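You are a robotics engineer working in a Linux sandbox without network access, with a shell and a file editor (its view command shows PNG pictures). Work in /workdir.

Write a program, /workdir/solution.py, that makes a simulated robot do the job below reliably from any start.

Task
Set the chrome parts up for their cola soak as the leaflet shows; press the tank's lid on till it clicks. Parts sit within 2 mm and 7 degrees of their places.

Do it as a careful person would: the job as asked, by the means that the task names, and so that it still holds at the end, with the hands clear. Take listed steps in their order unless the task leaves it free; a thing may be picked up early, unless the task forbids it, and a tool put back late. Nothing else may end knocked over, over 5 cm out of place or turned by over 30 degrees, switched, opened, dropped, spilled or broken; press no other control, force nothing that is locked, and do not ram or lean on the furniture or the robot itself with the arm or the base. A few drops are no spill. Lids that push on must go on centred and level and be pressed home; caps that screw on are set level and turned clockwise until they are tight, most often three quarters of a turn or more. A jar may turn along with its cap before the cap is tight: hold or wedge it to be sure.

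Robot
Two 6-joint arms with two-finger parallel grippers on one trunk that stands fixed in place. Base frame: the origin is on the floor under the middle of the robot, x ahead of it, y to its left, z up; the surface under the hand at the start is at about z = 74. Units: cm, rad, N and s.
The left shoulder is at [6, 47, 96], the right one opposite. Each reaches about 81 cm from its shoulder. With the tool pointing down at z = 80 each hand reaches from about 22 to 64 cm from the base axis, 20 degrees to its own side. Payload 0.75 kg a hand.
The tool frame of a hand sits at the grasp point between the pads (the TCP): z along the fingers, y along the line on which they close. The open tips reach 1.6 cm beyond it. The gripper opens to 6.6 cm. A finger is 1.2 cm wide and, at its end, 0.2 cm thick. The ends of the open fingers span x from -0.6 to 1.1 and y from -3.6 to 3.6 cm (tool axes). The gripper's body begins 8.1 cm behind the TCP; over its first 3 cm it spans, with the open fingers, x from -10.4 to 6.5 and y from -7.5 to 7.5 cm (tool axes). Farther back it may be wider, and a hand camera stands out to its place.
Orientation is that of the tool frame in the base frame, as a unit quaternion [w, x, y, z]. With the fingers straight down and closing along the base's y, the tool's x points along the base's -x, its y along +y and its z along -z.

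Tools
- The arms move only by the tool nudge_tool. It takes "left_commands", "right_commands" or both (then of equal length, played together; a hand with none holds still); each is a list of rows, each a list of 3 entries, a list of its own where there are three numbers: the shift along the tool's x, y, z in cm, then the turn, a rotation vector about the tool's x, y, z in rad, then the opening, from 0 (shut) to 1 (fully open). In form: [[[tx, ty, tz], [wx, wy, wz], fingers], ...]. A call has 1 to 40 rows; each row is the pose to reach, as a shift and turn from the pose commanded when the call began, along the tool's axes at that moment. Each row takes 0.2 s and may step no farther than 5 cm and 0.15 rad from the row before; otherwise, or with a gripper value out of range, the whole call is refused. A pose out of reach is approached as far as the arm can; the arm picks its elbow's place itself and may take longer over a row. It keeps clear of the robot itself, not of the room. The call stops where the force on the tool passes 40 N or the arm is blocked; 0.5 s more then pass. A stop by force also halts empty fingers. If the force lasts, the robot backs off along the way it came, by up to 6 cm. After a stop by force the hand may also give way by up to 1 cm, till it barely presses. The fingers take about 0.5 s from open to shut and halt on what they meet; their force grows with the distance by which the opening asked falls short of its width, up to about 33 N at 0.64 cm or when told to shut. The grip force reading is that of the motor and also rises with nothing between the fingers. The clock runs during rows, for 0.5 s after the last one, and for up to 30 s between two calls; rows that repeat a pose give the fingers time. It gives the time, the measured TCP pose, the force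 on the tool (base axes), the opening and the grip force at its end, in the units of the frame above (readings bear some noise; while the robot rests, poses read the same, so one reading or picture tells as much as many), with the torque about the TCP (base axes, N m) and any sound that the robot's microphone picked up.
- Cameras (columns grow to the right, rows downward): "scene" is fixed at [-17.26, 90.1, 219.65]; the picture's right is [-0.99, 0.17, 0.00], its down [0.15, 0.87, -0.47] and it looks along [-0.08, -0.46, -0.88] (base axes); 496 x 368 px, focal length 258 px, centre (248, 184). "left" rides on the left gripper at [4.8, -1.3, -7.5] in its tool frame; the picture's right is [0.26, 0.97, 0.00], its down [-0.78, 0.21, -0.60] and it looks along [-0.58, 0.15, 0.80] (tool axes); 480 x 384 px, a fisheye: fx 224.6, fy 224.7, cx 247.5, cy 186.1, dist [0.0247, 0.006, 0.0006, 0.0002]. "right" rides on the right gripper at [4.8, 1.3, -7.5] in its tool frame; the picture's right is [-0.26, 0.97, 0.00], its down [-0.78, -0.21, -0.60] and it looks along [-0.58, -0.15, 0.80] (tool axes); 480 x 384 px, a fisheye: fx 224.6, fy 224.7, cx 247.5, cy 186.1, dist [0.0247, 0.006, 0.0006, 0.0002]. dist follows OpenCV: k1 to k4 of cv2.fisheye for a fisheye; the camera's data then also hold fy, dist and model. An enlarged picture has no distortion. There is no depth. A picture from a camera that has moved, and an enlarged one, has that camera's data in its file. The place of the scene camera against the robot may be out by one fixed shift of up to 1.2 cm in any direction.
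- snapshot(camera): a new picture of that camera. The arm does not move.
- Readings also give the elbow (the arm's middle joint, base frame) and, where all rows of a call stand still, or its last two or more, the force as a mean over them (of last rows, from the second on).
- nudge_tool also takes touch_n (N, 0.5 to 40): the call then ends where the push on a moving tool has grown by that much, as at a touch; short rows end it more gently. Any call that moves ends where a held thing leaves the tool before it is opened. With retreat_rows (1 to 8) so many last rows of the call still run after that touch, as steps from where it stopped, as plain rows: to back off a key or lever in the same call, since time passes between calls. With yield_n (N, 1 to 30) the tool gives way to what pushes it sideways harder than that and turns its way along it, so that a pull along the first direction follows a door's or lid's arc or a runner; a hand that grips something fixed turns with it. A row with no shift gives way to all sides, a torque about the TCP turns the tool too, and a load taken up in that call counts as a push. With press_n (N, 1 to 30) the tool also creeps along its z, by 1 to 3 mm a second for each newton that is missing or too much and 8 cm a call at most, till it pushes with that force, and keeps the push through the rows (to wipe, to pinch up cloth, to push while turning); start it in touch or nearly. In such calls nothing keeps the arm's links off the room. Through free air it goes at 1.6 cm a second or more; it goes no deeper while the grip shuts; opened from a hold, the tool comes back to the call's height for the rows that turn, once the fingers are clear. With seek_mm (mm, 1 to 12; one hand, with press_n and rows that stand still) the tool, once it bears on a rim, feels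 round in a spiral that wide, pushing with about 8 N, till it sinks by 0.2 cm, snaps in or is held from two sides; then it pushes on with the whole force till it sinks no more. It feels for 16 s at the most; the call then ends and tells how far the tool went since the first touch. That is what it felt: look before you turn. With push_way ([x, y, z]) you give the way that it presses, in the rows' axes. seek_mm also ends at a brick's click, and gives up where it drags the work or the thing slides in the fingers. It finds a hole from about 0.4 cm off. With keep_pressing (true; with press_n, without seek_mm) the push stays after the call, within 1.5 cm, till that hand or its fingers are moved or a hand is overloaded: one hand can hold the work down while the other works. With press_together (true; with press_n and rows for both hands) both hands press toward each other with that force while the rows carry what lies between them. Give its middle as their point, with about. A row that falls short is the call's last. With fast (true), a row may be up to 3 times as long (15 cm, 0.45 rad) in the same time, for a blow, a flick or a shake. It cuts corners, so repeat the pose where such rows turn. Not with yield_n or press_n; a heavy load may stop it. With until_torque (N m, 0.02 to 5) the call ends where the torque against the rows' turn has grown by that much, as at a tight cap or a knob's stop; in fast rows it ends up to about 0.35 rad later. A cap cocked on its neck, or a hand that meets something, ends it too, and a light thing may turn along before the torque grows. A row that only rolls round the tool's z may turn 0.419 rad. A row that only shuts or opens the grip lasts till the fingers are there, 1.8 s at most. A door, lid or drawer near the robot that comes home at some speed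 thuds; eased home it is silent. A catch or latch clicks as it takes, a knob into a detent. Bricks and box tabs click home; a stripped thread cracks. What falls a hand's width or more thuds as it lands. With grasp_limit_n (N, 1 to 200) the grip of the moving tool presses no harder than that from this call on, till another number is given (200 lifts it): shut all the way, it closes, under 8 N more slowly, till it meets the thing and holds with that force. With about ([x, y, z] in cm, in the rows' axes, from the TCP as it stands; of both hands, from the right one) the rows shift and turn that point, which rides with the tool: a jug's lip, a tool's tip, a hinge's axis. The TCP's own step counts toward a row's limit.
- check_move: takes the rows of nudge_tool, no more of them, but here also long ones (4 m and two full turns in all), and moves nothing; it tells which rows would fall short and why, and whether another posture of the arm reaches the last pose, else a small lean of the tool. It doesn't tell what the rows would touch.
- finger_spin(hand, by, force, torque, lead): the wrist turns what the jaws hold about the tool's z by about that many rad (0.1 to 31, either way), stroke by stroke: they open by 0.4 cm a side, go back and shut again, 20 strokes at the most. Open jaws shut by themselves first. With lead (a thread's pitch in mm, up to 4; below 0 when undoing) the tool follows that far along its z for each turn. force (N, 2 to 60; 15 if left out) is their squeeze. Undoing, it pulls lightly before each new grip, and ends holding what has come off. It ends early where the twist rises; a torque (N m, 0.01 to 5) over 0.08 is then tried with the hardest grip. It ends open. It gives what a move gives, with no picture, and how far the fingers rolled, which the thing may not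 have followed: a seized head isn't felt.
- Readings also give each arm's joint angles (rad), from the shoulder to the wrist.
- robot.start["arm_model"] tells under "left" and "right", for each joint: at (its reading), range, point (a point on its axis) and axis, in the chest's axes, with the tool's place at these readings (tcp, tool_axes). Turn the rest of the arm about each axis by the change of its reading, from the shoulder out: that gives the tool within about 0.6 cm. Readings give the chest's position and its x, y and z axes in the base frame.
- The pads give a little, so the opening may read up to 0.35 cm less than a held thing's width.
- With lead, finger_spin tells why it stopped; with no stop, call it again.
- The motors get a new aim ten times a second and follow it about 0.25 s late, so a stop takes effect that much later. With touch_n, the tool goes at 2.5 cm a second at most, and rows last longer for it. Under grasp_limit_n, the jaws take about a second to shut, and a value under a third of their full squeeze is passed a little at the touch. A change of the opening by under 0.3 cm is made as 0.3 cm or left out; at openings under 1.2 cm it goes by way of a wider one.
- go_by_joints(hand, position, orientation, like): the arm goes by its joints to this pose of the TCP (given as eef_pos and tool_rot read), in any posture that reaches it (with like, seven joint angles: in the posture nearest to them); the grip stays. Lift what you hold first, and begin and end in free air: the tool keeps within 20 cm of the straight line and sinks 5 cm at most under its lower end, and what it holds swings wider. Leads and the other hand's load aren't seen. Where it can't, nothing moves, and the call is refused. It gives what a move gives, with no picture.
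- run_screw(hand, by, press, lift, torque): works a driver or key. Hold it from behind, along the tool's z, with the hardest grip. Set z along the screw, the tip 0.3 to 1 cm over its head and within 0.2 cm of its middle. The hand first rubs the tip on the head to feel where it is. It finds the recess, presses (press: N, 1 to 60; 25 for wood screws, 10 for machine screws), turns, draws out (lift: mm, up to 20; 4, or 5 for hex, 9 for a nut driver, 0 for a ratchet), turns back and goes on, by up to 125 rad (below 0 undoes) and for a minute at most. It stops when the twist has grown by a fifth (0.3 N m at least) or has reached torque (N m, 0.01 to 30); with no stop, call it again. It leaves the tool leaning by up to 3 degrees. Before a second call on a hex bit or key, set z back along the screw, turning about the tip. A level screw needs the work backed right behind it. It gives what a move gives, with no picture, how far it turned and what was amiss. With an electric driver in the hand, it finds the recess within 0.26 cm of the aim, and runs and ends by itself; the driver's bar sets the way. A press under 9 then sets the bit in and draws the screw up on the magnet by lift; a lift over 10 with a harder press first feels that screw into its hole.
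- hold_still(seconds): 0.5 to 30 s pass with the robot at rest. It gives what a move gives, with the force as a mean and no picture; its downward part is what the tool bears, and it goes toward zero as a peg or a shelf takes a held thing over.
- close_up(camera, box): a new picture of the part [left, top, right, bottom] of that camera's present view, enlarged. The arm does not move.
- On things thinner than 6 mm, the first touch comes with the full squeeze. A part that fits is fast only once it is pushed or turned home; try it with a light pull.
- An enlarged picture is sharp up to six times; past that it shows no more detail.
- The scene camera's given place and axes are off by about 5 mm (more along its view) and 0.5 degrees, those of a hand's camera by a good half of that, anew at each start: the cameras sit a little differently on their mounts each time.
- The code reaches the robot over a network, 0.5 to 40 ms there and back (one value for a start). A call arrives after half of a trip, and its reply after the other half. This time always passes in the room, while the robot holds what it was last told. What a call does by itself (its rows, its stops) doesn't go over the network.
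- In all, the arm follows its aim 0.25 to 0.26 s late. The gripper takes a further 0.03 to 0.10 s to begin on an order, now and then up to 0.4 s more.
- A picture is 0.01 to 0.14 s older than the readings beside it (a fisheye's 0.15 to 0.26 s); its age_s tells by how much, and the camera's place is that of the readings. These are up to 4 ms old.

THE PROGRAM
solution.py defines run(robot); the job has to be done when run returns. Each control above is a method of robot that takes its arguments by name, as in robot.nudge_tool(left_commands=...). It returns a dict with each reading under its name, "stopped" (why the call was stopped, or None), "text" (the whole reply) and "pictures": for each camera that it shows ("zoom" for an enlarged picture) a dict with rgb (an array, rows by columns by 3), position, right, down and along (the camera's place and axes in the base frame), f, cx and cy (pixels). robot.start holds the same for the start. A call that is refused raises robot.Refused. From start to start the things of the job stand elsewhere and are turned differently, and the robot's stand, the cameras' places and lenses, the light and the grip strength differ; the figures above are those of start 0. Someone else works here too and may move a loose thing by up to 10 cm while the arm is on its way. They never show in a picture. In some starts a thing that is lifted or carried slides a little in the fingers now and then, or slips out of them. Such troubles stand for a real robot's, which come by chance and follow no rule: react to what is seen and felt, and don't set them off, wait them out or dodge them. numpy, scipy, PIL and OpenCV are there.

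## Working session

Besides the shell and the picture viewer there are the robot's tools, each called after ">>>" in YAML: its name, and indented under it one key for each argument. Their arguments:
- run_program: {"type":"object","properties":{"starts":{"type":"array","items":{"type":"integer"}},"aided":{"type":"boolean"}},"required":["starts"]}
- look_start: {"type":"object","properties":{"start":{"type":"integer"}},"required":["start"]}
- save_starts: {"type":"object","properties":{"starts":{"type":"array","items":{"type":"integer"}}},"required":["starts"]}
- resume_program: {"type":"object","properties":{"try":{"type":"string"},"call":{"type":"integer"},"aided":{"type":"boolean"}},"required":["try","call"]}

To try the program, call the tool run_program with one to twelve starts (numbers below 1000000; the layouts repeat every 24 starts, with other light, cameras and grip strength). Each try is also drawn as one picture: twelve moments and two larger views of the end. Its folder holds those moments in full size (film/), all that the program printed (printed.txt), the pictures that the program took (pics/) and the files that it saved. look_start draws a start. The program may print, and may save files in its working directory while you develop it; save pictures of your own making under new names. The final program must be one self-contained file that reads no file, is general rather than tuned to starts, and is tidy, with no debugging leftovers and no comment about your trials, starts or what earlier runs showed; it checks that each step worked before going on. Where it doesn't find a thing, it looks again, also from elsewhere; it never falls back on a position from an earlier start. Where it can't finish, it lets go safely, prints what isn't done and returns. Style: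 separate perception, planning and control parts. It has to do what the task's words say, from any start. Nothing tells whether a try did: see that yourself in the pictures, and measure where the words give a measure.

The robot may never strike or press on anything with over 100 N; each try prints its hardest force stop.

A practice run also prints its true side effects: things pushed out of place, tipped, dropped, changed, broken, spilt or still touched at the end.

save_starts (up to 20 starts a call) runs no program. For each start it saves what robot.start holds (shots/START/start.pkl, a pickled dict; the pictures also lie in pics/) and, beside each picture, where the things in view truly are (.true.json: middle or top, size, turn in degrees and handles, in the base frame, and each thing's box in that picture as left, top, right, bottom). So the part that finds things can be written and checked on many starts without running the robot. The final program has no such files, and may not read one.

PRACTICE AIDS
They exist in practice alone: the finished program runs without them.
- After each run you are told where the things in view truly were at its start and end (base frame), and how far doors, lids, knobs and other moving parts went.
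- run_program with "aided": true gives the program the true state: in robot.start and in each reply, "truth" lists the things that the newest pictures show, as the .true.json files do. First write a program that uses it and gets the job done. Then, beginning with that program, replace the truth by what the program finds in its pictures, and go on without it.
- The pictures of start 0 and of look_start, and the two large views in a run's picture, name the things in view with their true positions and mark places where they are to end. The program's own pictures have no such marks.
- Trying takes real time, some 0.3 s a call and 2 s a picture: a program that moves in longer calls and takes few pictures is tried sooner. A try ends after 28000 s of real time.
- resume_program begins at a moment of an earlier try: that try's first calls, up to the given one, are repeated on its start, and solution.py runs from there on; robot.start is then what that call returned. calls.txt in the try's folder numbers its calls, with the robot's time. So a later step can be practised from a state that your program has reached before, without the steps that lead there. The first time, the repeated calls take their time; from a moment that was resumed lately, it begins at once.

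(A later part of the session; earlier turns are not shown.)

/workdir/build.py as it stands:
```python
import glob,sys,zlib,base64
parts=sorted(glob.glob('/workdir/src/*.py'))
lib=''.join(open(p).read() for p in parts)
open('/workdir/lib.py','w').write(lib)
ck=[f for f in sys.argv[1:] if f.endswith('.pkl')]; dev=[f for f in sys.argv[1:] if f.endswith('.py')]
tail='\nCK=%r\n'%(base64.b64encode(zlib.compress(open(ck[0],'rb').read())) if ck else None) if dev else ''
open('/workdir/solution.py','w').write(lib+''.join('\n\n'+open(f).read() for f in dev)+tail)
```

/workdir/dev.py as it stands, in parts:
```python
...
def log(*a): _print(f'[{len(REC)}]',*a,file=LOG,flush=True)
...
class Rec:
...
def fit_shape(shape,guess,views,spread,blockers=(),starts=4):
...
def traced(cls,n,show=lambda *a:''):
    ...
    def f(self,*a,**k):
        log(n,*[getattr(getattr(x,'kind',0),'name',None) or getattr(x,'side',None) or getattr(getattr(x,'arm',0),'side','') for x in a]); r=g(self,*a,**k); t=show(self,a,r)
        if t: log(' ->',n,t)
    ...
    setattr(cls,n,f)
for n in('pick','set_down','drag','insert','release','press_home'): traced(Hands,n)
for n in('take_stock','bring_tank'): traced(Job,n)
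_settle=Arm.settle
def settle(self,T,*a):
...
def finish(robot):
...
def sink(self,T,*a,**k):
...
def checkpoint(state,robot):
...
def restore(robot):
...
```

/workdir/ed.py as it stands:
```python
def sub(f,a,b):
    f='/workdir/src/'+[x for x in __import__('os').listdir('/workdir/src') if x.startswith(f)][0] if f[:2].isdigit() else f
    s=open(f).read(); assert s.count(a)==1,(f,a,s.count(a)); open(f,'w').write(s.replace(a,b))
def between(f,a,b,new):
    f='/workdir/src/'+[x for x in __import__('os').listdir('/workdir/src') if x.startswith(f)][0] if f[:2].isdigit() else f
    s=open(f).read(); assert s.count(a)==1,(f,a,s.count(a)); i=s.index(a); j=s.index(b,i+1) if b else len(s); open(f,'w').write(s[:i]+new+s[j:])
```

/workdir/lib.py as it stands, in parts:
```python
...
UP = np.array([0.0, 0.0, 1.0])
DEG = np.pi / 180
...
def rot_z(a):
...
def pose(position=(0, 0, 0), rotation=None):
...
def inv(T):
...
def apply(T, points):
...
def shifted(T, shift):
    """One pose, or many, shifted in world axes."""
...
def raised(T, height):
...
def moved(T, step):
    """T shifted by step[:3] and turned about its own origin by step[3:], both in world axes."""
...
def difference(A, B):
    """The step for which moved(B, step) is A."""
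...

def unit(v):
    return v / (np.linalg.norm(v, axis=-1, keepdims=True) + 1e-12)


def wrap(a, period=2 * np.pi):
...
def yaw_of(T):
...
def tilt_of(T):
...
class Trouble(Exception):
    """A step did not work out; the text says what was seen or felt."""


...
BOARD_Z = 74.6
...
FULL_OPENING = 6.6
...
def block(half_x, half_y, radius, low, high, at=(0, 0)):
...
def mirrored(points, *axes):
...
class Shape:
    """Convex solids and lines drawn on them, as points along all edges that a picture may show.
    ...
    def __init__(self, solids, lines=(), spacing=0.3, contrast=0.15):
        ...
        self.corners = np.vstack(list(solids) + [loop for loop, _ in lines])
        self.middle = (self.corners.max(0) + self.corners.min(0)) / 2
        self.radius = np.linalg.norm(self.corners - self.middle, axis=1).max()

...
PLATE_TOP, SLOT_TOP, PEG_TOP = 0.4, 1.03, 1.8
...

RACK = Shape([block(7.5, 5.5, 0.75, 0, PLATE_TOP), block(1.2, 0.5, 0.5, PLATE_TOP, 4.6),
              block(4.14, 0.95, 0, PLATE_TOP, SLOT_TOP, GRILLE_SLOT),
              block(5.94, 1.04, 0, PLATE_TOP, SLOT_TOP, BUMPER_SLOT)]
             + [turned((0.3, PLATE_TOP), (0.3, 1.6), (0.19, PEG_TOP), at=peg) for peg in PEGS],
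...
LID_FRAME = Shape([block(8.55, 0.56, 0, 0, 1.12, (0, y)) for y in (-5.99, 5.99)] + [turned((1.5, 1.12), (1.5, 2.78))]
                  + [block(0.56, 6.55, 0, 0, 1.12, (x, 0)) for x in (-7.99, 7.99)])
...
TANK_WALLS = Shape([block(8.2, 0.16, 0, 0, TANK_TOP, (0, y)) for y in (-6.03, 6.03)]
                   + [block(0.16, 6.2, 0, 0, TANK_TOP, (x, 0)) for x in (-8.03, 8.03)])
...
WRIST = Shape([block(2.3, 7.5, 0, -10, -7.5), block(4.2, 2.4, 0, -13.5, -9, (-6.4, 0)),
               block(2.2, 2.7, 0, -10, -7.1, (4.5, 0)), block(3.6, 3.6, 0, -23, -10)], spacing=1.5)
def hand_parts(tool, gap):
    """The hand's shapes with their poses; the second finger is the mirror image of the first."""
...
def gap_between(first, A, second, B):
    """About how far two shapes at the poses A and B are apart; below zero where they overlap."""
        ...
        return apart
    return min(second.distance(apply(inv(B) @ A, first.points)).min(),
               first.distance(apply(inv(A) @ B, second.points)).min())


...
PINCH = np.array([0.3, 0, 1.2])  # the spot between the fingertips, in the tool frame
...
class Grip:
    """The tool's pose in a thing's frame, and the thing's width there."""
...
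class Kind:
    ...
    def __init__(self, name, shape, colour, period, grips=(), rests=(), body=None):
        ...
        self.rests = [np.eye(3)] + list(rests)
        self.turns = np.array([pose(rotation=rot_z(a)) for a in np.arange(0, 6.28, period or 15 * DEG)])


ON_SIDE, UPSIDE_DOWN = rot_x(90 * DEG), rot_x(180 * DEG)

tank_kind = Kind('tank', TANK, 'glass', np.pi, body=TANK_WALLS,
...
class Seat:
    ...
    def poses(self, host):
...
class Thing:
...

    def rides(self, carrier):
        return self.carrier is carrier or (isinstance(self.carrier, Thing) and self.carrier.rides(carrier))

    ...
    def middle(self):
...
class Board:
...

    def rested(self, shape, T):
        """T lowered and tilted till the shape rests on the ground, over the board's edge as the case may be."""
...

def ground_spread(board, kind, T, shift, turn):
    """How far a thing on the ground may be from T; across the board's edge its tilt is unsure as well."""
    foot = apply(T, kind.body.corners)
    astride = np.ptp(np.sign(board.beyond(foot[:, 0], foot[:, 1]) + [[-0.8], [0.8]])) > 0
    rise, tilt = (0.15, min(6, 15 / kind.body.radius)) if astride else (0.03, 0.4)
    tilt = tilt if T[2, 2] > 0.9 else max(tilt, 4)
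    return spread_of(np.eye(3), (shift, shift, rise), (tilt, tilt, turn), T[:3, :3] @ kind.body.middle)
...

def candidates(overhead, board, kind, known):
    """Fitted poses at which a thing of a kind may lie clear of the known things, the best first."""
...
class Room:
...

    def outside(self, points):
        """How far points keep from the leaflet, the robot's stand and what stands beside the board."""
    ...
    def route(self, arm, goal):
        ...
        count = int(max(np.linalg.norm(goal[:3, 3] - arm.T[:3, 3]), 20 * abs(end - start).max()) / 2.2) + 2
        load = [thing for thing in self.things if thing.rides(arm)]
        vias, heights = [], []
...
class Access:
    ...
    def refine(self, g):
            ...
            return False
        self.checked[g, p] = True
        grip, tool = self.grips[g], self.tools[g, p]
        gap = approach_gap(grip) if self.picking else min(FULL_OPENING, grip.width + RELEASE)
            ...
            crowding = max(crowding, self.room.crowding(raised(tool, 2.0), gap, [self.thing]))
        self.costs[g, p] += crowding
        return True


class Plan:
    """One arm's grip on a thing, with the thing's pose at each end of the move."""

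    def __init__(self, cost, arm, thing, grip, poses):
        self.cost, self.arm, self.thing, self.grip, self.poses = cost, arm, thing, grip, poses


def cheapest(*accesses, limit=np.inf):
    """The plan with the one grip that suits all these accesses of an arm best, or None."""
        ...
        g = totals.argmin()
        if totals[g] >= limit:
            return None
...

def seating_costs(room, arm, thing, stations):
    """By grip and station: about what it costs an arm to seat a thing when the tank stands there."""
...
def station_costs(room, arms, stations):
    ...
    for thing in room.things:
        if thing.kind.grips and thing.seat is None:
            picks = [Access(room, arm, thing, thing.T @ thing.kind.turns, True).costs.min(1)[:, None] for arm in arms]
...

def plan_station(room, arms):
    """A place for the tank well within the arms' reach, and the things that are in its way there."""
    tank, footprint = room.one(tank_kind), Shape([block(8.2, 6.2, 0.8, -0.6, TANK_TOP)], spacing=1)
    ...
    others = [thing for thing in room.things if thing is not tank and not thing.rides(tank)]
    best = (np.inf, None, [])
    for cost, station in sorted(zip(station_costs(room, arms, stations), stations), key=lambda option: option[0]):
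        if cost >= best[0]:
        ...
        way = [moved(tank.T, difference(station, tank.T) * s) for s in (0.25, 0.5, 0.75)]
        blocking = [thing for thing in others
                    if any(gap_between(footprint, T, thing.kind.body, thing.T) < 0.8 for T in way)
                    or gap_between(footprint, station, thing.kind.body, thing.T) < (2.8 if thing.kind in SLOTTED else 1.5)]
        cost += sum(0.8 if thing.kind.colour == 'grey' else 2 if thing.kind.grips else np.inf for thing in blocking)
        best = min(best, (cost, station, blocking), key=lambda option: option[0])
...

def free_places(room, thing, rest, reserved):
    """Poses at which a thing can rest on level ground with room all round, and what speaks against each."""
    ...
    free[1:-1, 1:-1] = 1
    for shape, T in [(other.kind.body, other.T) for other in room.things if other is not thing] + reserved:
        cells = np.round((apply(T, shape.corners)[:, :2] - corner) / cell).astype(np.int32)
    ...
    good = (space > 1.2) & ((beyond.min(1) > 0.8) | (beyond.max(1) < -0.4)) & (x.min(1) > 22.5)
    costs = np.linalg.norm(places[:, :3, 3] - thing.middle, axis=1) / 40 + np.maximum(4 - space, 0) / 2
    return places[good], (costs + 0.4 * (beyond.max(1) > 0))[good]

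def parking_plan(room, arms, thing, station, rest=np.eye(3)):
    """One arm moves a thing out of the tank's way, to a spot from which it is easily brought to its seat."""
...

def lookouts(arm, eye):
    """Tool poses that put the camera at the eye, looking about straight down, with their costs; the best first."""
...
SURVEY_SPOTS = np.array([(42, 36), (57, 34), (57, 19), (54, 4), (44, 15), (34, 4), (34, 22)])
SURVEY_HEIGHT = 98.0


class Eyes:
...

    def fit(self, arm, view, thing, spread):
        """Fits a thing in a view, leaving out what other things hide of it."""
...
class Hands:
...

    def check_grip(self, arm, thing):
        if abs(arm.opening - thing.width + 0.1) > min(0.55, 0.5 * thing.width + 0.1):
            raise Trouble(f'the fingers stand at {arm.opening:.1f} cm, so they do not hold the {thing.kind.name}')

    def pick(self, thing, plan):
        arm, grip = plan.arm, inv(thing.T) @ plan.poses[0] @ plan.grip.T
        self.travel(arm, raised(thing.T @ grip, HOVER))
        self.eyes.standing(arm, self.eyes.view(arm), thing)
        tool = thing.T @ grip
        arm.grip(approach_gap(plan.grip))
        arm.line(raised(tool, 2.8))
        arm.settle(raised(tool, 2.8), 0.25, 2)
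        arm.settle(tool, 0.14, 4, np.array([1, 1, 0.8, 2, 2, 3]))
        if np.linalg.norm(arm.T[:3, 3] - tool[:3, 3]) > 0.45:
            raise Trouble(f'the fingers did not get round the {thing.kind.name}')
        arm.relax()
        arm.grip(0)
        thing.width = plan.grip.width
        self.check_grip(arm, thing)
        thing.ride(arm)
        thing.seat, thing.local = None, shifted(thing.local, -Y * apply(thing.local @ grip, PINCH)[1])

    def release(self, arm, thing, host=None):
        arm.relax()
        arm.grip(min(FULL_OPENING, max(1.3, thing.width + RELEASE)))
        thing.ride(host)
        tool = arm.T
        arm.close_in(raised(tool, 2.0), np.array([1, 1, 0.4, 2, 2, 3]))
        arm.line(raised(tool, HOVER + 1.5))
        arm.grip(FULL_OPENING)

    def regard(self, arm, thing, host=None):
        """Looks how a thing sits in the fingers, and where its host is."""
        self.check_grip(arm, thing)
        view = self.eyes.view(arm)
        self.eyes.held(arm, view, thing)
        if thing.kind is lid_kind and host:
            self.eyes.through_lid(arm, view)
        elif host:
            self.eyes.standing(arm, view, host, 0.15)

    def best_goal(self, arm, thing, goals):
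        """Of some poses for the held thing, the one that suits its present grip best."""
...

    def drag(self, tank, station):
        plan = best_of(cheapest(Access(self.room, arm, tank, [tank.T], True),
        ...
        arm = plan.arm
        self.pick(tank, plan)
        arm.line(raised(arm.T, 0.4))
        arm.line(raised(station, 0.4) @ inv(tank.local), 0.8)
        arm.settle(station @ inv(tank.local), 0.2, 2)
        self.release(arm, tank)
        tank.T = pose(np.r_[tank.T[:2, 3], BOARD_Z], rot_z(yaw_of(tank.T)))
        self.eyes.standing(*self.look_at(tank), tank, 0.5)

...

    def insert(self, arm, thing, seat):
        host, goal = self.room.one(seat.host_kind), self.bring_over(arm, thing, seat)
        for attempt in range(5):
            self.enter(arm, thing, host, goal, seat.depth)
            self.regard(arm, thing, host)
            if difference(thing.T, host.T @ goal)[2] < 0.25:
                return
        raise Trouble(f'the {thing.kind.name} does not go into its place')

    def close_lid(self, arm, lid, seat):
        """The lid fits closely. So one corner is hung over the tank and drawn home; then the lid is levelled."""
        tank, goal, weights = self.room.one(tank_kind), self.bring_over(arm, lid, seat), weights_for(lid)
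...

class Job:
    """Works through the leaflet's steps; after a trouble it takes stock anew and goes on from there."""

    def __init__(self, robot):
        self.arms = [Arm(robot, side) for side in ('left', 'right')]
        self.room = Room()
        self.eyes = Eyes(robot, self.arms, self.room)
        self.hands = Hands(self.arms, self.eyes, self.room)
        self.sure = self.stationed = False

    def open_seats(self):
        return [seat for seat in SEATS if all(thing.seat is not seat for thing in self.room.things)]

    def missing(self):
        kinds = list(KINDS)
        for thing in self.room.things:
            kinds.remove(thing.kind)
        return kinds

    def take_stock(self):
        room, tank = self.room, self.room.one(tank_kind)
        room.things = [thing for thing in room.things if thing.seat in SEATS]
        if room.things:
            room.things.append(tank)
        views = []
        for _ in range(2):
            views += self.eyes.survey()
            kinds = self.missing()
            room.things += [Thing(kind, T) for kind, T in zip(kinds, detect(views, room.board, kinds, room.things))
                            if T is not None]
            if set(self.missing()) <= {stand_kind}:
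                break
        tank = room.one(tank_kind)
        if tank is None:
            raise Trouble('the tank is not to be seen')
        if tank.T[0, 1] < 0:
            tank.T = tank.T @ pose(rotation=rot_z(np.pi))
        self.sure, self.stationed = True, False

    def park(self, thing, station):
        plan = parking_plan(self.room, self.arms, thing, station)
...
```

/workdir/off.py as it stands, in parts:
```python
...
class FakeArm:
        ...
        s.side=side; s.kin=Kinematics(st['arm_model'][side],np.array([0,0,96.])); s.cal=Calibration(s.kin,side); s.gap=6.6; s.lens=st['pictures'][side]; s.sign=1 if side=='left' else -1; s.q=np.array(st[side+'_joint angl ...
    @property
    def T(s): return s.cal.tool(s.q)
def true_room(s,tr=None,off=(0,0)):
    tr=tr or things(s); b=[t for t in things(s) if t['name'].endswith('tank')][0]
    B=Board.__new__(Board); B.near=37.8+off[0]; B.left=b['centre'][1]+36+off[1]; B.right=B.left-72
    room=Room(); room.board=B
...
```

View /workdir/v/a.png

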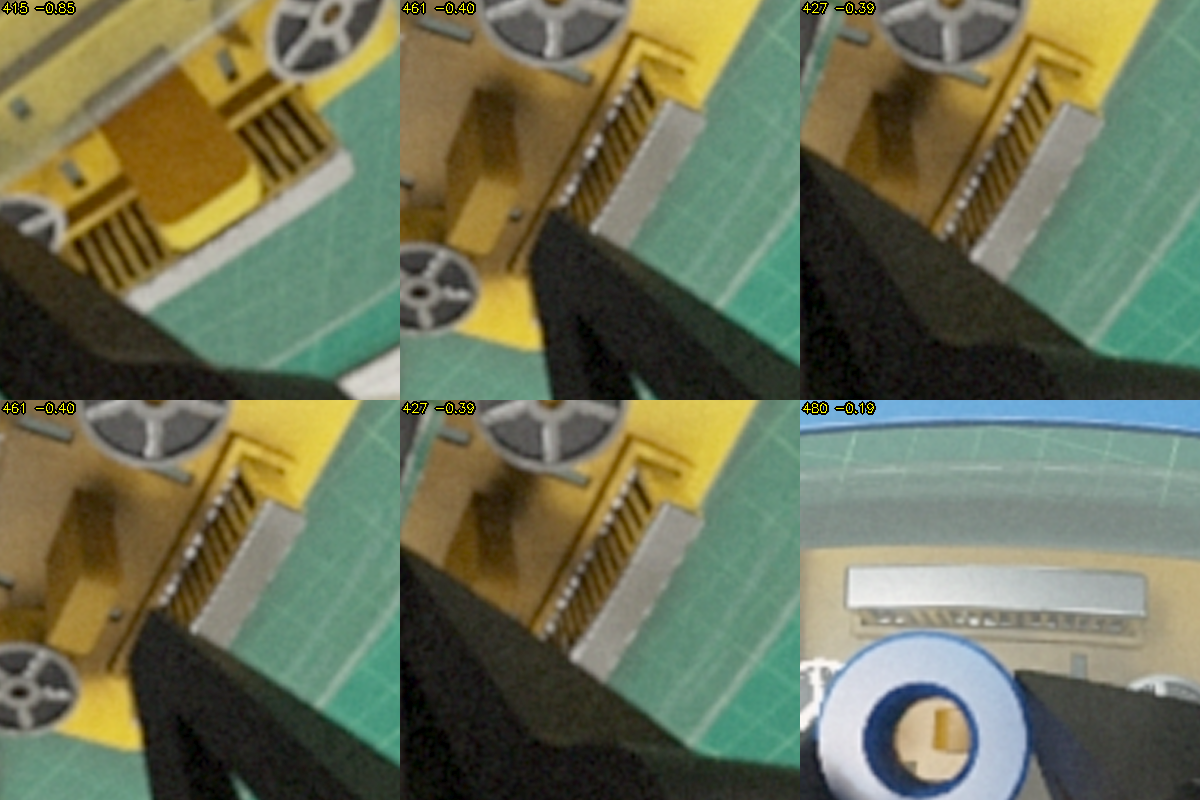

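```bash
cd /workdir && cp -r src src_bak1 && python3 - <<'E'
from ed import *
sub('10','''def unit(v):''','''def levelled(T, z):
    return pose((T[0, 3], T[1, 3], z), rot_z(yaw_of(T)))


def unit(v):''')
sub('20',"RACK = Shape([block(7.5, 5.5, 0.75, 0, PLATE_TOP), block(1.2, 0.5, 0.5, PLATE_TOP, 4.6),\n",
"RACK = Shape([block(7.5, 5.5, 0.75, 0, PLATE_TOP),\n              mirrored([(1.2, 0.5, PLATE_TOP), (1.2, 0.5, 4.1), (1.05, 0.5, 4.45), (0.7, 0.5, 4.6)], 0, 1),\n")
sub('20',"        self.middle = (self","        self.probes = np.vstack([self.points] + [corners.mean(0) for corners in solids])\n        self.middle = (self")
sub('20',"first.points)).min(),","first.probes)).min(),")
sub('20',"second.points)).min())","second.probes)).min())")
sub('25',"    def rides(self, carrier):","""    @property
    def loose(self):
        return self.seat not in SEATS

    def rides(self, carrier):""")
sub('40',"    def rested(self, shape, T):",'''    def astride(self, shape, T):
        """Whether a shape lies across the board's edge, or nearly."""
        x, y, _ = apply(T, shape.corners).T
        return np.ptp(np.sign(self.beyond(x, y) + [[-0.8], [0.8]])) > 0

    def rested(self, shape, T):''')
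between('45',"    foot = apply(T, kind.body.corners)","    tilt = tilt if","    rise, tilt = (0.15, min(6, 15 / kind.body.radius)) if board.astride(kind.body, T) else (0.03, 0.4)\n")
between('45',"def candidates(",None,'''def fit_in_survey(views, board, kind, T):
    """Fits a thing that rests near T in the views that show it best."""
    views = clearest_views(views, kind.shape, T, 4)
    fit = fit_shape(kind.shape, T, views, ground_spread(board, kind, T, 0.2, 15 / kind.body.radius), starts=2)
    if kind.colour == 'grey':
        fit.quality *= min(1, chrome_share(views, kind.shape, fit.T) / 0.7)
    return fit


def candidates(overhead, board, kind, known, refuted):
    """Fitted poses at which a thing of a kind may lie clear of the known things, the best first."""
    free, fits = free_spots(overhead, board, known), []
    refuted = [thing for thing in refuted if thing.kind is kind]
    for rest in kind.rests:
        for T in overhead.matches(kind, rest, free, len(refuted) + (5 if kind.colour == 'grey' else 2)):
            fit = fit_in_survey(overhead.views, board, kind, board.rested(kind.body, T))
            fit.quality *= 1 if rest[2, 2] > 0 else 0.75
            tried = any(np.linalg.norm(apply(fit.T, kind.body.middle) - thing.middle) < 0.6
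                        and abs(fit.T[2, 2] - thing.T[2, 2]) < 0.5 for thing in refuted)
            clear = all(gap_between(kind.body, fit.T, thing.kind.body, thing.T) > -0.2 for thing in known)
            if fit.quality > 0.15 and clear and not tried:
                fits.append(fit)
    return sorted(fits, key=lambda fit: -fit.quality)[:6]


def detect(views, board, kinds, known, refuted=()):
    """The things of these kinds that the views show. Chrome parts look alike, so they are shared out together."""
    overhead, things = Overhead(views, board), []
    chrome = [kind for kind in kinds if kind.colour == 'grey']
    for kind in kinds:
        for fit in candidates(overhead, board, kind, known + things, refuted)[:1] if kind not in chrome else ():
            things.append(Thing(kind, fit.T))
    found = {kind: candidates(overhead, board, kind, known + things, refuted) for kind in set(chrome)}
    clash = {(a, b) for (first, a), (second, b)
             in itertools.product([(kind, fit) for kind in found for fit in found[kind]], repeat=2)
             if a is b or gap_between(first.body, a.T, second.body, b.T) < -0.2}
    choices = itertools.product(*(found[kind] + [None] for kind in chrome))
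    best = max((fits for fits in choices if clash.isdisjoint(itertools.combinations(fits, 2))),
               key=lambda fits: sum(fit.quality for fit in fits if fit))
    return things + [Thing(kind, fit.T) for kind, fit in zip(chrome, best) if fit]
''')
sub('60',"    def outside(self, points):",'''    def load(self, carrier):
        return [thing for thing in self.things if thing.rides(carrier)]

    def forget(self, thing):
        self.things = [other for other in self.things if other is not thing and not other.rides(thing)]

    def outside(self, points):''')
sub('60',"load = [thing for thing in self.things if thing.rides(arm)]","load = self.load(arm)")

# ---- planning
sub('65','''        self.checked[g, p] = True
''','''        self.checked[g, p] = True
''')
sub('65','''        self.costs[g, p] += crowding
        return True
''','''        self.costs[g, p] += crowding
        return True

    def options(self, count):
        """A plan for each of the cheapest grips."""
        plans = []
        while len(plans) < count and (plan := cheapest(self)):
            plans.append(plan)
            self.costs[self.grips.index(plan.grip)] = np.inf
        return plans
''')
sub('65','''    """One arm's grip on a thing, with the thing's pose at each end of the move."""

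    def __init__(self, cost, arm, thing, grip, poses):
        self.cost, self.arm, self.thing, self.grip, self.poses = cost, arm, thing, grip, poses
''','''    """One arm's grip on a thing, with the thing's pose at each end of the move.

    offer is the plan by which the other arm holds the thing out to this one, if it does."""

    def __init__(self, cost, arm, thing, grip, poses, offer=None):
        self.cost, self.arm, self.thing, self.grip, self.poses, self.offer = cost, arm, thing, grip, poses, offer
''')
sub('65',"def cheapest(*accesses, limit=np.inf):","def cheapest(*accesses):")
sub('65',"        if totals[g] >= limit:","        if totals[g] == np.inf:")
sub('65',"def seating_costs(",'''def hands_apart(holding, taking):
    """Whether one hand can come to its grip on a thing while the other one holds it."""
    first = hand_parts(holding.T, holding.width + RELEASE)
    return all(gap_between(*a, *b) > (1.5 if WRIST in (a[0], b[0]) else 0.5) for back in (0, 3, 7)
               for a in first for b in hand_parts(taking.T @ pose(-back * UP), approach_gap(taking)))


def handover_plan(room, arms, thing, goals, extra=0.0):
    """One arm holds the thing out to the other, which takes it by another grip; so it is turned upright."""
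    kind, plans = thing.kind, []
    air = np.array([pose((room.board.near + x, y, 93), R) @ pose(-kind.body.middle) for x in (-2, 3) for y in (-5, 0, 5)
                    for R in Rotation.random(1200, random_state=0).as_matrix()])
    for giver, taker in (arms, arms[::-1]):
        picks = Access(room, giver, thing, thing.T @ kind.turns, True).options(20)
        ends = [(plan, turn) for plan in Access(room, taker, thing, goals, False, extra=extra).options(20)
                for turn in kind.turns[::1 if kind.period else 6]]
        if not picks or not ends:
            continue
        grips = [Grip(turn @ plan.grip.T, plan.grip.width) for plan, turn in ends]
        holding = Access(room, giver, thing, air, False, [plan.grip for plan in picks]).costs
        taking = Access(room, taker, thing, air, False, grips).costs
        totals = np.array([(costs + taking).min(1) + plan.cost for costs, plan in zip(holding, picks)])
        totals += [plan.cost for plan, _ in ends]
        for i, j in zip(*np.unravel_index(np.argsort(totals, None), totals.shape)):
            if totals[i, j] < np.inf and hands_apart(picks[i].grip, grips[j]):
                meeting = air[(holding[i] + taking[j]).argmin()]
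                picks[i].poses.append(meeting)
                plans.append(Plan(totals[i, j], taker, thing, grips[j],
                                  [meeting, ends[j][0].poses[0] @ inv(ends[j][1])], picks[i]))
                break
    return best_of(plans)


def seating_costs(''')
sub('65',"if thing.kind.grips and thing.seat is None:","if thing.kind.grips and thing.loose:")
sub('65','''def plan_station(room, arms):
    """A place for the tank well within the arms' reach, and the things that are in its way there."""''',
'''def plan_station(room, arms, stuck=()):
    """A place for the tank well within the arms' reach, and the things that are in its way there.

    The stuck things cannot be moved aside."""''')
sub('65',"    best = (np.inf, None, [])\n","    least = [min(0.8, gap_between(footprint, tank.T, thing.kind.body, thing.T)) for thing in others]\n    best = (np.inf, None, [])\n")
sub('65','''[thing for thing in others
                    if any(gap_between(footprint, T, thing.kind.body, thing.T) < 0.8 for T in way)''','''[thing for thing, gap in zip(others, least)
                    if any(gap_between(footprint, T, thing.kind.body, thing.T) < gap for T in way)''')
sub('65',"        cost += sum(0.8 if thing.kind.colour == 'grey' else 2 if thing.kind.grips else np.inf for thing in blocking)",
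"        cost += sum(np.inf if thing in stuck or not thing.kind.grips else 0.8 if thing.kind.colour == 'grey' else 2\n                    for thing in blocking)")
between('65',"def parking_plan(","def lookouts(",'''def parking_places(room, arms, thing, station, rest=np.eye(3)):
    """Poses for a thing out of the tank's way, and their costs, which include that of going on to its seat."""
    tank = room.one(tank_kind)
    reserved = [(TANK_WALLS, moved(tank.T, difference(station, tank.T) * s)) for s in (0.5, 1)]
    places, costs = free_places(room, thing, rest, reserved)
    turns = thing.kind.turns[::1 if thing.kind.period else 3]
    places, costs = (places[:, None] @ turns).reshape(-1, 4, 4), np.repeat(costs, len(turns))
    onward = np.min([(Access(room, arm, thing, places, True).costs
                      + seating_costs(room, arm, thing, station[None])).min(0) for arm in arms], 0)
    return places, costs + np.minimum(onward, 12)


''')
sub('65',"    costs = np.linalg.norm(places[:, :3, 3] - thing.middle","    if not good.any():\n        raise Trouble(f'there is no free place for the {thing.kind.name}')\n    costs = np.linalg.norm(places[:, :3, 3] - thing.middle")
sub('65',"for other in room.things if other is not thing] + reserved:","for other in room.things if other is not thing] + list(reserved):")
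sub('65',"def free_places(room, thing, rest, reserved):","def free_places(room, thing, rest, reserved=()):")
sub('25',"        self.turns = np.array([pose(rotation=rot_z(a)) for a in np.arange(0, 6.28, period or 15 * DEG)])\n",
'''        self.turns = np.array([pose(rotation=rot_z(a)) for a in np.arange(0, 6.28, period or 15 * DEG)])

    def rest_at(self, T):
        return min(self.rests, key=lambda rest: abs(rest[2, 2] - T[2, 2]))
''')

# ---- eyes
sub('75',"SURVEY_HEIGHT = 98.0\n","SURVEY_HEIGHT = 98.0\nSURE = dict(yellow=0.2, blue=0.25, red=0.25, wood=0.2, glass=0.2, grey=0.2)  # the least quality of a true fit\n")
between('75',"    def fit(self, arm, view, thing, spread):",None,'''    def recheck(self, views):
        """Forgets the things that the views do not show where they were; a loaded tank is sought at once."""
        room = self.room
        for thing in [thing for thing in room.things if thing.loose]:
            load = room.load(thing)
            mark = max([thing] + load, key=lambda part: (part.kind is lid_kind, part.kind is rack_kind, part.middle[2]))
            if fit_in_survey(views, room.board, mark.kind, mark.T).quality > 0.2:
                continue
            room.forget(thing)
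            for found in detect(views, room.board, [tank_kind], room.things) if load and thing.kind is tank_kind else ():
                thing.T = min(found.T @ tank_kind.turns, key=lambda T: abs(wrap(yaw_of(T) - yaw_of(thing.T))))
                room.things += [thing] + load

    def fit(self, arm, view, thing, *spreads):
        """Fits a thing in a view, leaving out what other things hide of it. A wider spread has to fit better."""
        blockers = [(LID_FRAME if other.kind is lid_kind else other.kind.body, other.T, 0.1)
                    for other in self.room.things if other is not thing and other.kind is not tank_kind]
        blockers += [(*part, 0.15) for other in self.arms if other is not arm for part in hand_parts(other.T, other.opening)]
        views = [self.enlarged(arm, view, thing)]
        fits = [fit_shape(thing.kind.shape, thing.T, views, spread, blockers) for spread in spreads]
        return max(fits, key=lambda fit: fit.quality * 0.9 ** fits.index(fit))

    def update(self, arm, view, thing, *spreads):
        fit = self.fit(arm, view, thing, *spreads)
        if fit.quality < SURE[thing.kind.colour]:
            raise Trouble(f'the {thing.kind.name} does not show where it should be', thing)
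        thing.T = fit.T

    def standing(self, arm, view, thing, shift=0.25):
        """Sharpens the pose of a thing that stands on the ground or in its place."""
        board, upright = self.room.board, tilt_of(thing.T) < 0.5
        turn = 45 * shift / thing.kind.body.radius if thing.kind.period or not upright else 0.01
        if thing.seat:
            thing.local = levelled(thing.local, thing.seat.local[2, 3])
            spread = spread_of(np.eye(3), (shift, shift, 0.04), (0.4, 0.4, turn))
        else:
            if upright and not board.astride(thing.kind.body, thing.T):
                thing.T = levelled(thing.T, board.ground(*thing.T[:2, 3]))
            spread = ground_spread(board, thing.kind, thing.T, shift, turn)
        self.update(arm, view, thing, spread)

    def through_lid(self, arm, view):
        """Sharpens the tank's pose by the rack in it, which shows through the lid's window."""
        tank, rack = self.room.one(tank_kind), self.room.one(rack_kind)
        fit = self.fit(arm, view, rack, spread_of(np.eye(3), (0.15, 0.15, 0.03), (0.3, 0.3, 1)))
        if fit.quality < 0.15:
            raise Trouble('the tank does not show where it should be')
        tank.T = fit.T @ inv(rack.local)

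    def held(self, arm, view, thing):
        """Measures how a thing sits in the fingers; it may have slid in them."""
        R, about = arm.T[:3, :3], apply(arm.T, PINCH) - thing.T[:3, 3]
        self.update(arm, view, thing, *(spread_of(R, (shift, 0.03, shift), (1.5, turn, 1.5), about)
                                        for shift, turn in ((0.12, 2), (0.35, 8))))

    def offered(self, arm, view, thing):
        """Measures where a thing is that the other hand holds out."""
        self.update(arm, view, thing, spread_of(np.eye(3), 0.2, 1.5, thing.middle - thing.T[:3, 3]))
''')
sub('10','''    """A step did not work out; the text says what was seen or felt."""
''','''    """A step did not work out; the text says what was seen or felt. lost is a thing that is not where it was."""

    def __init__(self, text, lost=None):
        super().__init__(text)
        self.lost = lost
''')

# ---- hands
between('80',"    def check_grip(","    def regard(",'''    def check_grip(self, arm, thing):
        if abs(arm.opening - thing.width + 0.1) > min(0.55, 0.5 * thing.width + 0.1):
            raise Trouble(f'the fingers stand at {arm.opening:.1f} cm and do not hold the {thing.kind.name}', thing)

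    def close_on(self, arm, thing, grip, way):
        """Brings the fingers round a thing from the given side and shuts them."""
        tool = thing.T @ grip.T
        arm.grip(approach_gap(grip))
        arm.line(shifted(tool, 2.8 * way))
        arm.settle(shifted(tool, 2.8 * way), 0.25, 2)
        arm.settle(tool, 0.14, 4, np.array([1, 1, 0.8, 2, 2, 3]))
        if np.linalg.norm(arm.T[:3, 3] - tool[:3, 3]) > 0.45:
            raise Trouble(f'the fingers did not get round the {thing.kind.name}')
        arm.relax()
        arm.grip(0)
        thing.width = grip.width
        self.check_grip(arm, thing)
        thing.ride(arm)
        thing.seat, thing.local = None, shifted(thing.local, -Y * apply(thing.local @ grip.T, PINCH)[1])

    def withdraw(self, arm, gap, way=UP):
        """Opens the fingers that far and draws the hand away."""
        arm.relax()
        arm.grip(np.clip(gap, 1.3, FULL_OPENING))
        tool = arm.T
        arm.close_in(shifted(tool, 2.0 * way), np.array([1, 1, 0.4, 2, 2, 3]))
        arm.line(shifted(tool, (HOVER + 1.5) * way))
        arm.grip(FULL_OPENING)

    def release(self, arm, thing, host=None):
        thing.ride(host)
        self.withdraw(arm, thing.width + RELEASE)

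    def pick(self, plan):
        arm, thing = plan.arm, plan.thing
        if plan.offer:
            return self.hand_over(plan)
        thing.T = plan.poses[0]
        self.travel(arm, raised(thing.T @ plan.grip.T, HOVER))
        self.eyes.standing(arm, self.eyes.view(arm), thing)
        self.close_on(arm, thing, plan.grip, UP)

    def hand_over(self, plan):
        giver, taker, thing = plan.offer.arm, plan.arm, plan.thing
        self.pick(plan.offer)
        self.travel(giver, tool_for(thing, plan.poses[0]))
        self.regard(giver, thing)
        tool = thing.T @ plan.grip.T
        taker.swing(tool @ pose(-13 * UP))
        taker.line(tool @ pose(-HOVER * UP))
        self.eyes.offered(taker, self.eyes.view(taker), thing)
        self.close_on(taker, thing, plan.grip, -tool[:3, 2])
        self.withdraw(giver, plan.offer.grip.width + 2 * RELEASE, -giver.T[:3, 2])
        giver.park()
        self.regard(taker, thing)

''')
between('80',"    def best_goal(","    def drag(",'''    def best_goal(self, arm, thing, goals, extra=0.0):
        """Of some poses for the held thing, the one that suits its present grip best."""
        plan = cheapest(Access(self.room, arm, thing, goals, False, [Grip(inv(thing.local), thing.width)], extra))
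        if plan is None:
            raise Trouble(f'the {thing.kind.name} cannot be set down as it is held')
        return plan.poses[0]

    def let_down(self, arm, thing, goal):
        """Lowers the held thing till the ground bears it, and lets it go."""
        weights = weights_for(thing) * [0.5, 0.5, 1, 1, 1, 0.3]
        arm.settle(tool_for(thing, goal, 0.5), 0.1, 3, weights)
        arm.sink(tool_for(thing, goal, -0.4), weights, force=3)
        self.release(arm, thing)
        thing.T = pose(np.r_[thing.T[:2, 3], goal[2, 3]], goal[:3, :3])

    def move(self, plan):
        """Takes a thing to another place on the ground."""
        arm, thing, goal = plan.arm, plan.thing, plan.poses[1]
        self.pick(plan)
        self.travel(arm, tool_for(thing, goal, 1.5))
        self.regard(arm, thing)
        self.let_down(arm, thing, goal)
        self.eyes.standing(arm, self.eyes.view(arm), thing)

    def put_away(self, arm, thing):
        """Sets what a hand still holds down at the nearest free place that its grip allows."""
        self.check_grip(arm, thing)
        places, costs = free_places(self.room, thing, thing.kind.rest_at(thing.T))
        goal = self.best_goal(arm, thing, (places[:, None] @ thing.kind.turns).reshape(-1, 4, 4),
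                              np.repeat(costs, len(thing.kind.turns)))
        self.travel(arm, tool_for(thing, goal, 1.5))
        self.let_down(arm, thing, goal)

''')
sub('80',"        self.pick(tank, plan)\n","        self.pick(plan)\n")
sub('80',"        arm.line(raised(station, 0.4) @ inv(tank.local), 0.8)\n        arm.settle(station @ inv(tank.local), 0.2, 2)","        arm.line(tool_for(tank, station, 0.4), 0.8)\n        arm.settle(tool_for(tank, station), 0.2, 2)")
sub('80',"        tank.T = pose(np.r_[tank.T[:2, 3], BOARD_Z], rot_z(yaw_of(tank.T)))\n","        tank.T = levelled(tank.T, BOARD_Z)\n")
between('80',"    def insert(","    def close_lid(",'''    def insert(self, arm, thing, seat):
        """Lets the held thing into its seat; where it lands on an edge, it is tried a little to each side."""
        host, goal = self.room.one(seat.host_kind), self.bring_over(arm, thing, seat)
        for x, y in 0.07 * np.array([(0, 0), (0, 0), (0, 1), (0, -1), (1, 0), (-1, 0), (0, 0)]):
            self.enter(arm, thing, host, shifted(goal, (x, y, 0)), seat.depth)
            self.regard(arm, thing, host)
            if difference(thing.T, host.T @ goal)[2] < 0.25:
                return
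        raise Trouble(f'the {thing.kind.name} does not go into its place')

''')
between('90',"class Job:",None,'''class Job:
    """Works through the leaflet's steps; after a trouble it takes stock anew and goes on from there."""

    def __init__(self, robot):
        self.arms = [Arm(robot, side) for side in ('left', 'right')]
        self.room = Room()
        self.eyes = Eyes(robot, self.arms, self.room)
        self.hands = Hands(self.arms, self.eyes, self.room)
        self.station = None
        self.stuck = []
        self.sure = self.load_checked = False

    def open_seats(self):
        return [seat for seat in SEATS if all(thing.seat is not seat for thing in self.room.things)]

    def missing(self):
        kinds = list(KINDS)
        for thing in self.room.things:
            kinds.remove(thing.kind)
        return kinds

    def confirmed(self, thing):
        """Whether a close look bears out a newly found thing."""
        try:
            self.eyes.standing(*self.hands.look_at(thing), thing, 0.35)
        except Trouble:
            self.room.forget(thing)
        return thing in self.room.things

    def take_stock(self):
        room, views, refuted = self.room, self.eyes.survey(), []
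        self.eyes.recheck(views)
        for attempt in range(5):
            if set(self.missing()) <= {stand_kind}:
                break
            if attempt in (2, 4):
                views += self.eyes.survey()
            found = detect(views, room.board, self.missing(), room.things, refuted)
            room.things += found
            refuted += [thing for thing in found if thing.kind.colour == 'grey' and not self.confirmed(thing)]
        tank, funnel = room.one(tank_kind), room.one(funnel_kind)
        if tank is None:
            raise Trouble('the tank is not to be seen')
        if tank.T[0, 1] < 0 and not room.load(tank):
            tank.T = tank.T @ pose(rotation=rot_z(np.pi))
        if not room.one(stand_kind) and funnel and funnel.loose and tilt_of(funnel.T) < 0.3:
            room.things.append(Thing(stand_kind, levelled(funnel.T, room.board.ground(*funnel.T[:2, 3]))))
            funnel.carrier, funnel.local, funnel.seat = room.things[-1], STAND_SEAT.local, STAND_SEAT
        self.sure, self.load_checked = True, False

    def aside(self, thing, station):
        """A plan that moves a thing out of the way: upright if that can be done, else as it lies."""
        for rest in (np.eye(3), thing.kind.rest_at(thing.T)):
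            if plan := direct_plan(self.room, self.arms, thing, *parking_places(self.room, self.arms, thing, station, rest)):
                return plan

    def bring_tank(self):
        """Moves one thing out of the tank's way, or, when the way is free, draws the tank to its station."""
        tank = self.room.one(tank_kind)
        station, blocking = plan_station(self.room, self.arms, self.stuck)
        if not np.allclose(station, tank.T):
            while blocking:
                plan = best_of(self.aside(thing, station) for thing in blocking)
                if plan is None:
                    self.stuck += blocking
                    return
                self.hands.move(plan)
                blocking.remove(plan.thing)
            self.hands.drag(tank, station)
        self.station, self.stuck = tank.T, []

    def make_room(self, things):
        """Moves whatever stands next to things that no hand can get at."""
        room, tank = self.room, self.room.one(tank_kind)
        near = [(gap_between(thing.kind.body, thing.T, other.kind.body, other.T), other) for thing in things
                for other in room.things if other is not thing and other.loose and other.kind.grips]
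        for gap, other in sorted(near, key=lambda pair: pair[0]):
            if gap < 4 and other is tank:
                self.station, self.stuck = None, list(things)
                return
            if gap < 4 and (plan := self.aside(other, tank.T)):
                return self.hands.move(plan)
        raise Trouble(f'no hand can bring the {things[0].kind.name} to its place')

    def advance(self, seat):
        """Seats a part, or first moves it or its neighbours so that this can be done."""
        room, arms = self.room, self.arms
        things = [thing for thing in room.things if thing.kind is seat.kind and thing.loose]
        if not things:
            raise Trouble(f'the {seat.kind.name} is not to be seen')
        for planner in (direct_plan, handover_plan):
            plan = best_of(planner(room, arms, thing, seat.poses(room.one(seat.host_kind).T)) for thing in things)
            detour = None if plan and plan.cost < 3 else best_of(
                planner(room, arms, thing, *parking_places(room, arms, thing, room.one(tank_kind).T)) for thing in things)
            if detour and not (plan and plan.cost < detour.cost + DETOUR):
                return self.hands.move(detour)
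            if plan:
                self.hands.pick(plan)
                return self.seat_held(plan.arm, plan.thing, seat)
        self.make_room(things)

    def seat_held(self, arm, thing, seat):
        host = self.room.one(seat.host_kind)
        (self.hands.close_lid if thing.kind is lid_kind else self.hands.insert)(arm, thing, seat)
        self.hands.release(arm, thing, host)
        thing.seat = seat
        thing.local = min(seat.local @ thing.kind.turns, key=lambda T: np.linalg.norm(difference(T, thing.local)))
        view = self.eyes.view(arm)
        if thing.kind is lid_kind:
            self.eyes.through_lid(arm, view)
        else:
            self.eyes.standing(arm, view, host, 0.15)
        self.eyes.standing(arm, view, thing, 0.15)

    def check_load(self):
        """Looks from above at the rack and its parts; the rack has play in the tank, so it is centred anew."""
        tank, rack = self.room.one(tank_kind), self.room.one(rack_kind)
        for allowed in (0.07, 0.07, 0.09, 0.11, 0.13, 0.15):
            arm, view = self.hands.look_at(tank)
            for thing in [tank, rack] + self.room.load(rack):
                self.eyes.standing(arm, view, thing, 0.15)
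            if np.linalg.norm(rack.local[:2, 3]) < allowed and abs(yaw_of(rack.local)) < 2.5 * DEG:
                self.load_checked = True
                return
            plan = direct_plan(self.room, self.arms, rack, SEATS[0].poses(tank.T))
            if plan is None:
                break
            self.hands.pick(plan)
            self.seat_held(plan.arm, rack, SEATS[0])
        raise Trouble('the rack does not sit in the middle of the tank')

    def next_step(self):
        seat = self.open_seats()[0]
        if not self.sure:
            self.take_stock()
        elif self.station is None or np.linalg.norm(difference(self.room.one(tank_kind).T, self.station)) > 2.5:
            self.bring_tank()
        elif seat.kind is lid_kind and not self.load_checked:
            self.check_load()
        else:
            self.advance(seat)

    def let_go(self, lost):
        """Frees the hands after a trouble and forgets what is not where it was."""
        for arm in self.arms:
            for thing in [thing for thing in self.room.things if thing.carrier is arm]:
                try:
                    if thing.kind is tank_kind:
                        self.hands.release(arm, thing)
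                    elif thing.kind is rack_kind and self.room.load(thing):
                        self.hands.release(arm, thing, self.room.one(tank_kind))
                        thing.seat = SEATS[0]
                    else:
                        self.hands.put_away(arm, thing)
                except Trouble:
                    self.room.forget(thing)
            if arm.gap < FULL_OPENING:
                self.hands.withdraw(arm, arm.opening + RELEASE)
        if lost and not self.room.load(lost):
            self.room.forget(lost)

    def run(self):
        troubles = 0
        for _ in range(60):
            if not self.open_seats() or troubles == 5:
                break
            try:
                self.next_step()
            except Trouble as trouble:
                print('Trouble:', trouble)
                troubles, self.sure = troubles + 1, False
                self.let_go(trouble.lost)
        for arm in self.arms:
            arm.park()
        for seat in self.open_seats():
            print('Not done:', seat.name)


def run(robot):
    Job(robot).run()
''')
E
cat > t_a.py <<'E'
_ns=Job.next_step
def next_step(self):
    if getattr(self,'held',None): h,self.held=self.held,None; _sh(self,*h)
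    else: _ns(self)
    log('STATE',' '.join('%s(%.2f %.2f %.2f %.0f/%.0f)'%(t.kind.name[-3:],*t.local[:3,3],yaw_of(t.local)/DEG,tilt_of(t.local)/DEG) for t in self.room.things if t.seat or self.station is None)); checkpoint(self,self.eyes.robot)
Job.next_step=next_step
_sh=Job.seat_held
def seat_held(self,*h):
    self.held=h; checkpoint(self,self.eyes.robot); self.held=None; _sh(self,*h)
Job.seat_held=seat_held
_ts=Job.take_stock
def take_stock(self):
    checkpoint(self,self.eyes.robot); _ts(self); log('STOCK',' '.join('%s(%.1f %.1f %.1f %.0f/%.0f)'%(t.kind.name[-3:],*t.middle,yaw_of(t.T)/DEG,tilt_of(t.T)/DEG) for t in self.room.things))
Job.take_stock=take_stock
def run(robot):
    robot=Rec(robot)
    try: (restore(robot) if CK else Job(robot)).run()
    finally: finish(robot)
E
python3 - <<'E'
from ed import *
sub('dev.py',"log(n,*[getattr(getattr(x,'kind',0),'name',None) or getattr(x,'side',None) or getattr(getattr(x,'arm',0),'side','') for x in a])","log(n,*[getattr(getattr(x,'kind',0),'name',None) or getattr(x,'side',None) or ('%s %s %.1f tilt %.0f'%(x.arm.side,x.thing.kind.name,x.cost,180-tilt_of(x.poses[0]@x.grip.T)/DEG) if isinstance(x,Plan) else '') for x in a])")
sub('dev.py',"('pick','set_down','drag','insert','release','press_home')","('pick','move','put_away','hand_over','drag','insert','close_lid','release')")
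sub('dev.py',"('take_stock','bring_tank')","('take_stock','bring_tank','check_load','make_room')")
E
cat off.py smoke.py; python3 build.py
```

```text
from draw import *
from layouts import things
import pickle,time
KINDS={k.name.split()[-1]:k for k in (tank_kind,rack_kind,lid_kind,stand_kind,funnel_kind,rim_kind,grille_kind,bumper_kind)}
class FakeArm:
    def __init__(s,st,side):
        s.side=side; s.kin=Kinematics(st['arm_model'][side],np.array([0,0,96.])); s.cal=Calibration(s.kin,side); s.gap=6.6; s.lens=st['pictures'][side]; s.sign=1 if side=='left' else -1; s.q=np.array(st[side+'_joint angles'])[JOINTS]
    @property
    def T(s): return s.cal.tool(s.q)
def true_room(s,tr=None,off=(0,0)):
    tr=tr or things(s); b=[t for t in things(s) if t['name'].endswith('tank')][0]
    B=Board.__new__(Board); B.near=37.8+off[0]; B.left=b['centre'][1]+36+off[1]; B.right=B.left-72
    room=Room(); room.board=B
    for t in tr:
        k=KINDS.get(t['name'].split()[-1])
        if not k: continue
        R=rot_z(t['yaw']*DEG)
        if t['tilt']>40: R=R@(rot_y(63*DEG) if k is funnel_kind else ON_SIDE)
        T=shifted(resting(k.body,R),[t['centre'][0]+off[0],t['centre'][1]+off[1],0])
        room.things.append(Thing(k,raised(T,t['foot_top_z'][0]) if t['tilt']<1 else B.rested(k.body,raised(T,74.6))))
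    return room
def fake_arms(s):
    st=pickle.load(open(f'shots/{s}/start.pkl','rb')); return [FakeArm(st,x) for x in('left','right')]
def map_room(room,title='',S=5):
    im=np.full((55*S,95*S,3),255,np.uint8); px=lambda P:np.c_[(48-P[:,1])*S,(76-P[:,0])*S].astype(np.int32); B=room.board
    cv2.polylines(im,[px(np.array([[B.near,B.left],[76,B.left],[76,B.right],[B.near,B.right]]))],True,(0,160,0))
    for t in room.things:
        col={'rack':(230,180,0),'lid':(0,0,255),'funnel':(255,0,0),'tank':(0,150,150),'rim':(0,0,0),'grille':(200,0,200),'bumper':(120,70,0)}.get(t.kind.name,(200,160,100))
        cv2.polylines(im,[cv2.convexHull(px(apply(t.T,t.kind.body.corners)))],True,col,1 if tilt_of(t.T)<.6 else 2)
    return label(im,title)
if __name__=='__main__': sheet([map_room(true_room(s),str(s),4) for s in range(24)],5)
import runpy,sys,os
from replay import *
os.makedirs('/tmp/sm',exist_ok=True); R=Replay(os.path.abspath(sys.argv[1])); os.chdir('/tmp/sm')
try: runpy.run_path('/workdir/solution.py')['run'](R)
except End: print('end of replay')
```

```bash
cd /workdir && cat > p1.py <<'E'
from off import *
import sys
P=lambda p:'%s%.1f'%(p.arm.side[0],p.cost)+('(handover %s %s)'%(p.offer.arm.side[0],p.poses[0][:3,3].round()) if p.offer else '')
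class FH:
    def __init__(s,out): s.out=out
    def move(s,p): s.out.append('>%s %s(%.0f,%.0f)'%(p.thing.kind.name[:3],P(p),*p.poses[1][:2,3])); p.thing.T=p.poses[1]; p.thing.seat=None; p.thing.ride(None)
    def drag(s,tank,st): s.out.append('st(%.0f,%.0f,%.0f) |'%(*st[:2,3],yaw_of(st)/DEG+90)); tank.T=st
    def pick(s,p): s.out.append('%s %s'%(p.thing.kind.name[:3],P(p))); s.last=p
def fake_job(s,room=None):
    job=Job.__new__(Job); job.room=room or true_room(s); job.arms=fake_arms(s); job.out=[]; job.hands=FH(job.out); job.station=None; job.stuck=[]; job.sure=job.load_checked=True
    tank=job.room.one(tank_kind)
    if tank.T[0,1]<0: tank.T=tank.T@pose(rotation=rot_z(np.pi))
    def sh(arm,t,seat): t.ride(job.room.one(seat.host_kind)); t.local=seat.local; t.seat=seat
    job.seat_held=sh; return job
def sim(s,job=None):
    job=job or fake_job(s); t0=time.time()
    try:
        for _ in range(25):
            if not job.open_seats(): break
            job.next_step()
        else: job.out.append('LOOP')
    except Trouble as e: job.out.append('TROUBLE '+str(e))
    print(s,*job.out,'%.0fs'%(time.time()-t0),flush=True)
if __name__=='__main__':
    for s in map(int,sys.argv[1:]) if sys.argv[1:] else range(24): sim(s)
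E
python3 p1.py 0 9 5 12 22 1; python3 build.py dev.py t_a.py; timeout 300 python3 smoke.py runs/020_start0 2>&1 | tail -5; grep -v -e anchor -e CHECK /tmp/sm/log.txt | head -20
```

```text
0 st(44,8,12) | rac l1.6 rim l0.5 rim l0.6 gri l0.3 bum l0.9 lid r3.5 fun r1.2 4s
9 >fun l0.8(41,20) >gri r1.3(31,-5) st(44,4,-12) | rac l2.6 rim l0.6 rim l0.7 gri l0.9 bum l2.6(handover r [41. -6. 92.]) lid r1.4 fun l0.2 6s
5 >gri l0.9(43,15) st(44,2,0) | rac l1.2 rim l0.8 rim l1.2 gri l1.0 bum r1.2 lid r1.7 fun r1.1 3s
12 >gri l0.6(45,20) >bum l0.9(31,5) >rac l2.8(59,18) st(44,4,12) | rac l1.1 rim l0.5 rim l0.7 gri l0.6 bum l0.4 lid r2.1 fun r1.6 5s
22 >bum l1.0(39,28) st(44,4,0) | rac l0.3 rim l0.5 rim l0.8 gri l0.7 bum l0.4 lid r2.1 fun r1.4 3s
1 st(44,4,-12) | rac l0.9 rim l0.6 rim l0.7 gri l1.3 bum r1.4 lid r2.0 fun r0.6 2s
    shot = self.shoot(arm)
  File "/workdir/solution.py", line 1602, in shoot
    return Shot(self.robot.snapshot(camera=arm.side)['pictures'][arm.side], arm.q, arm.opening)
                ~~~~~~~~~~~~~~~~~~~~~~~~~~~~~~~~~~~~~~~~~~~~~~~~^^^^^^^^^^
KeyError: 'right'
[0] take_stock
[58] fit rim q0.12 seen 9 (-0.7 0.4 0.1 mm; -0.3 -0.6 -0.0 deg)
```

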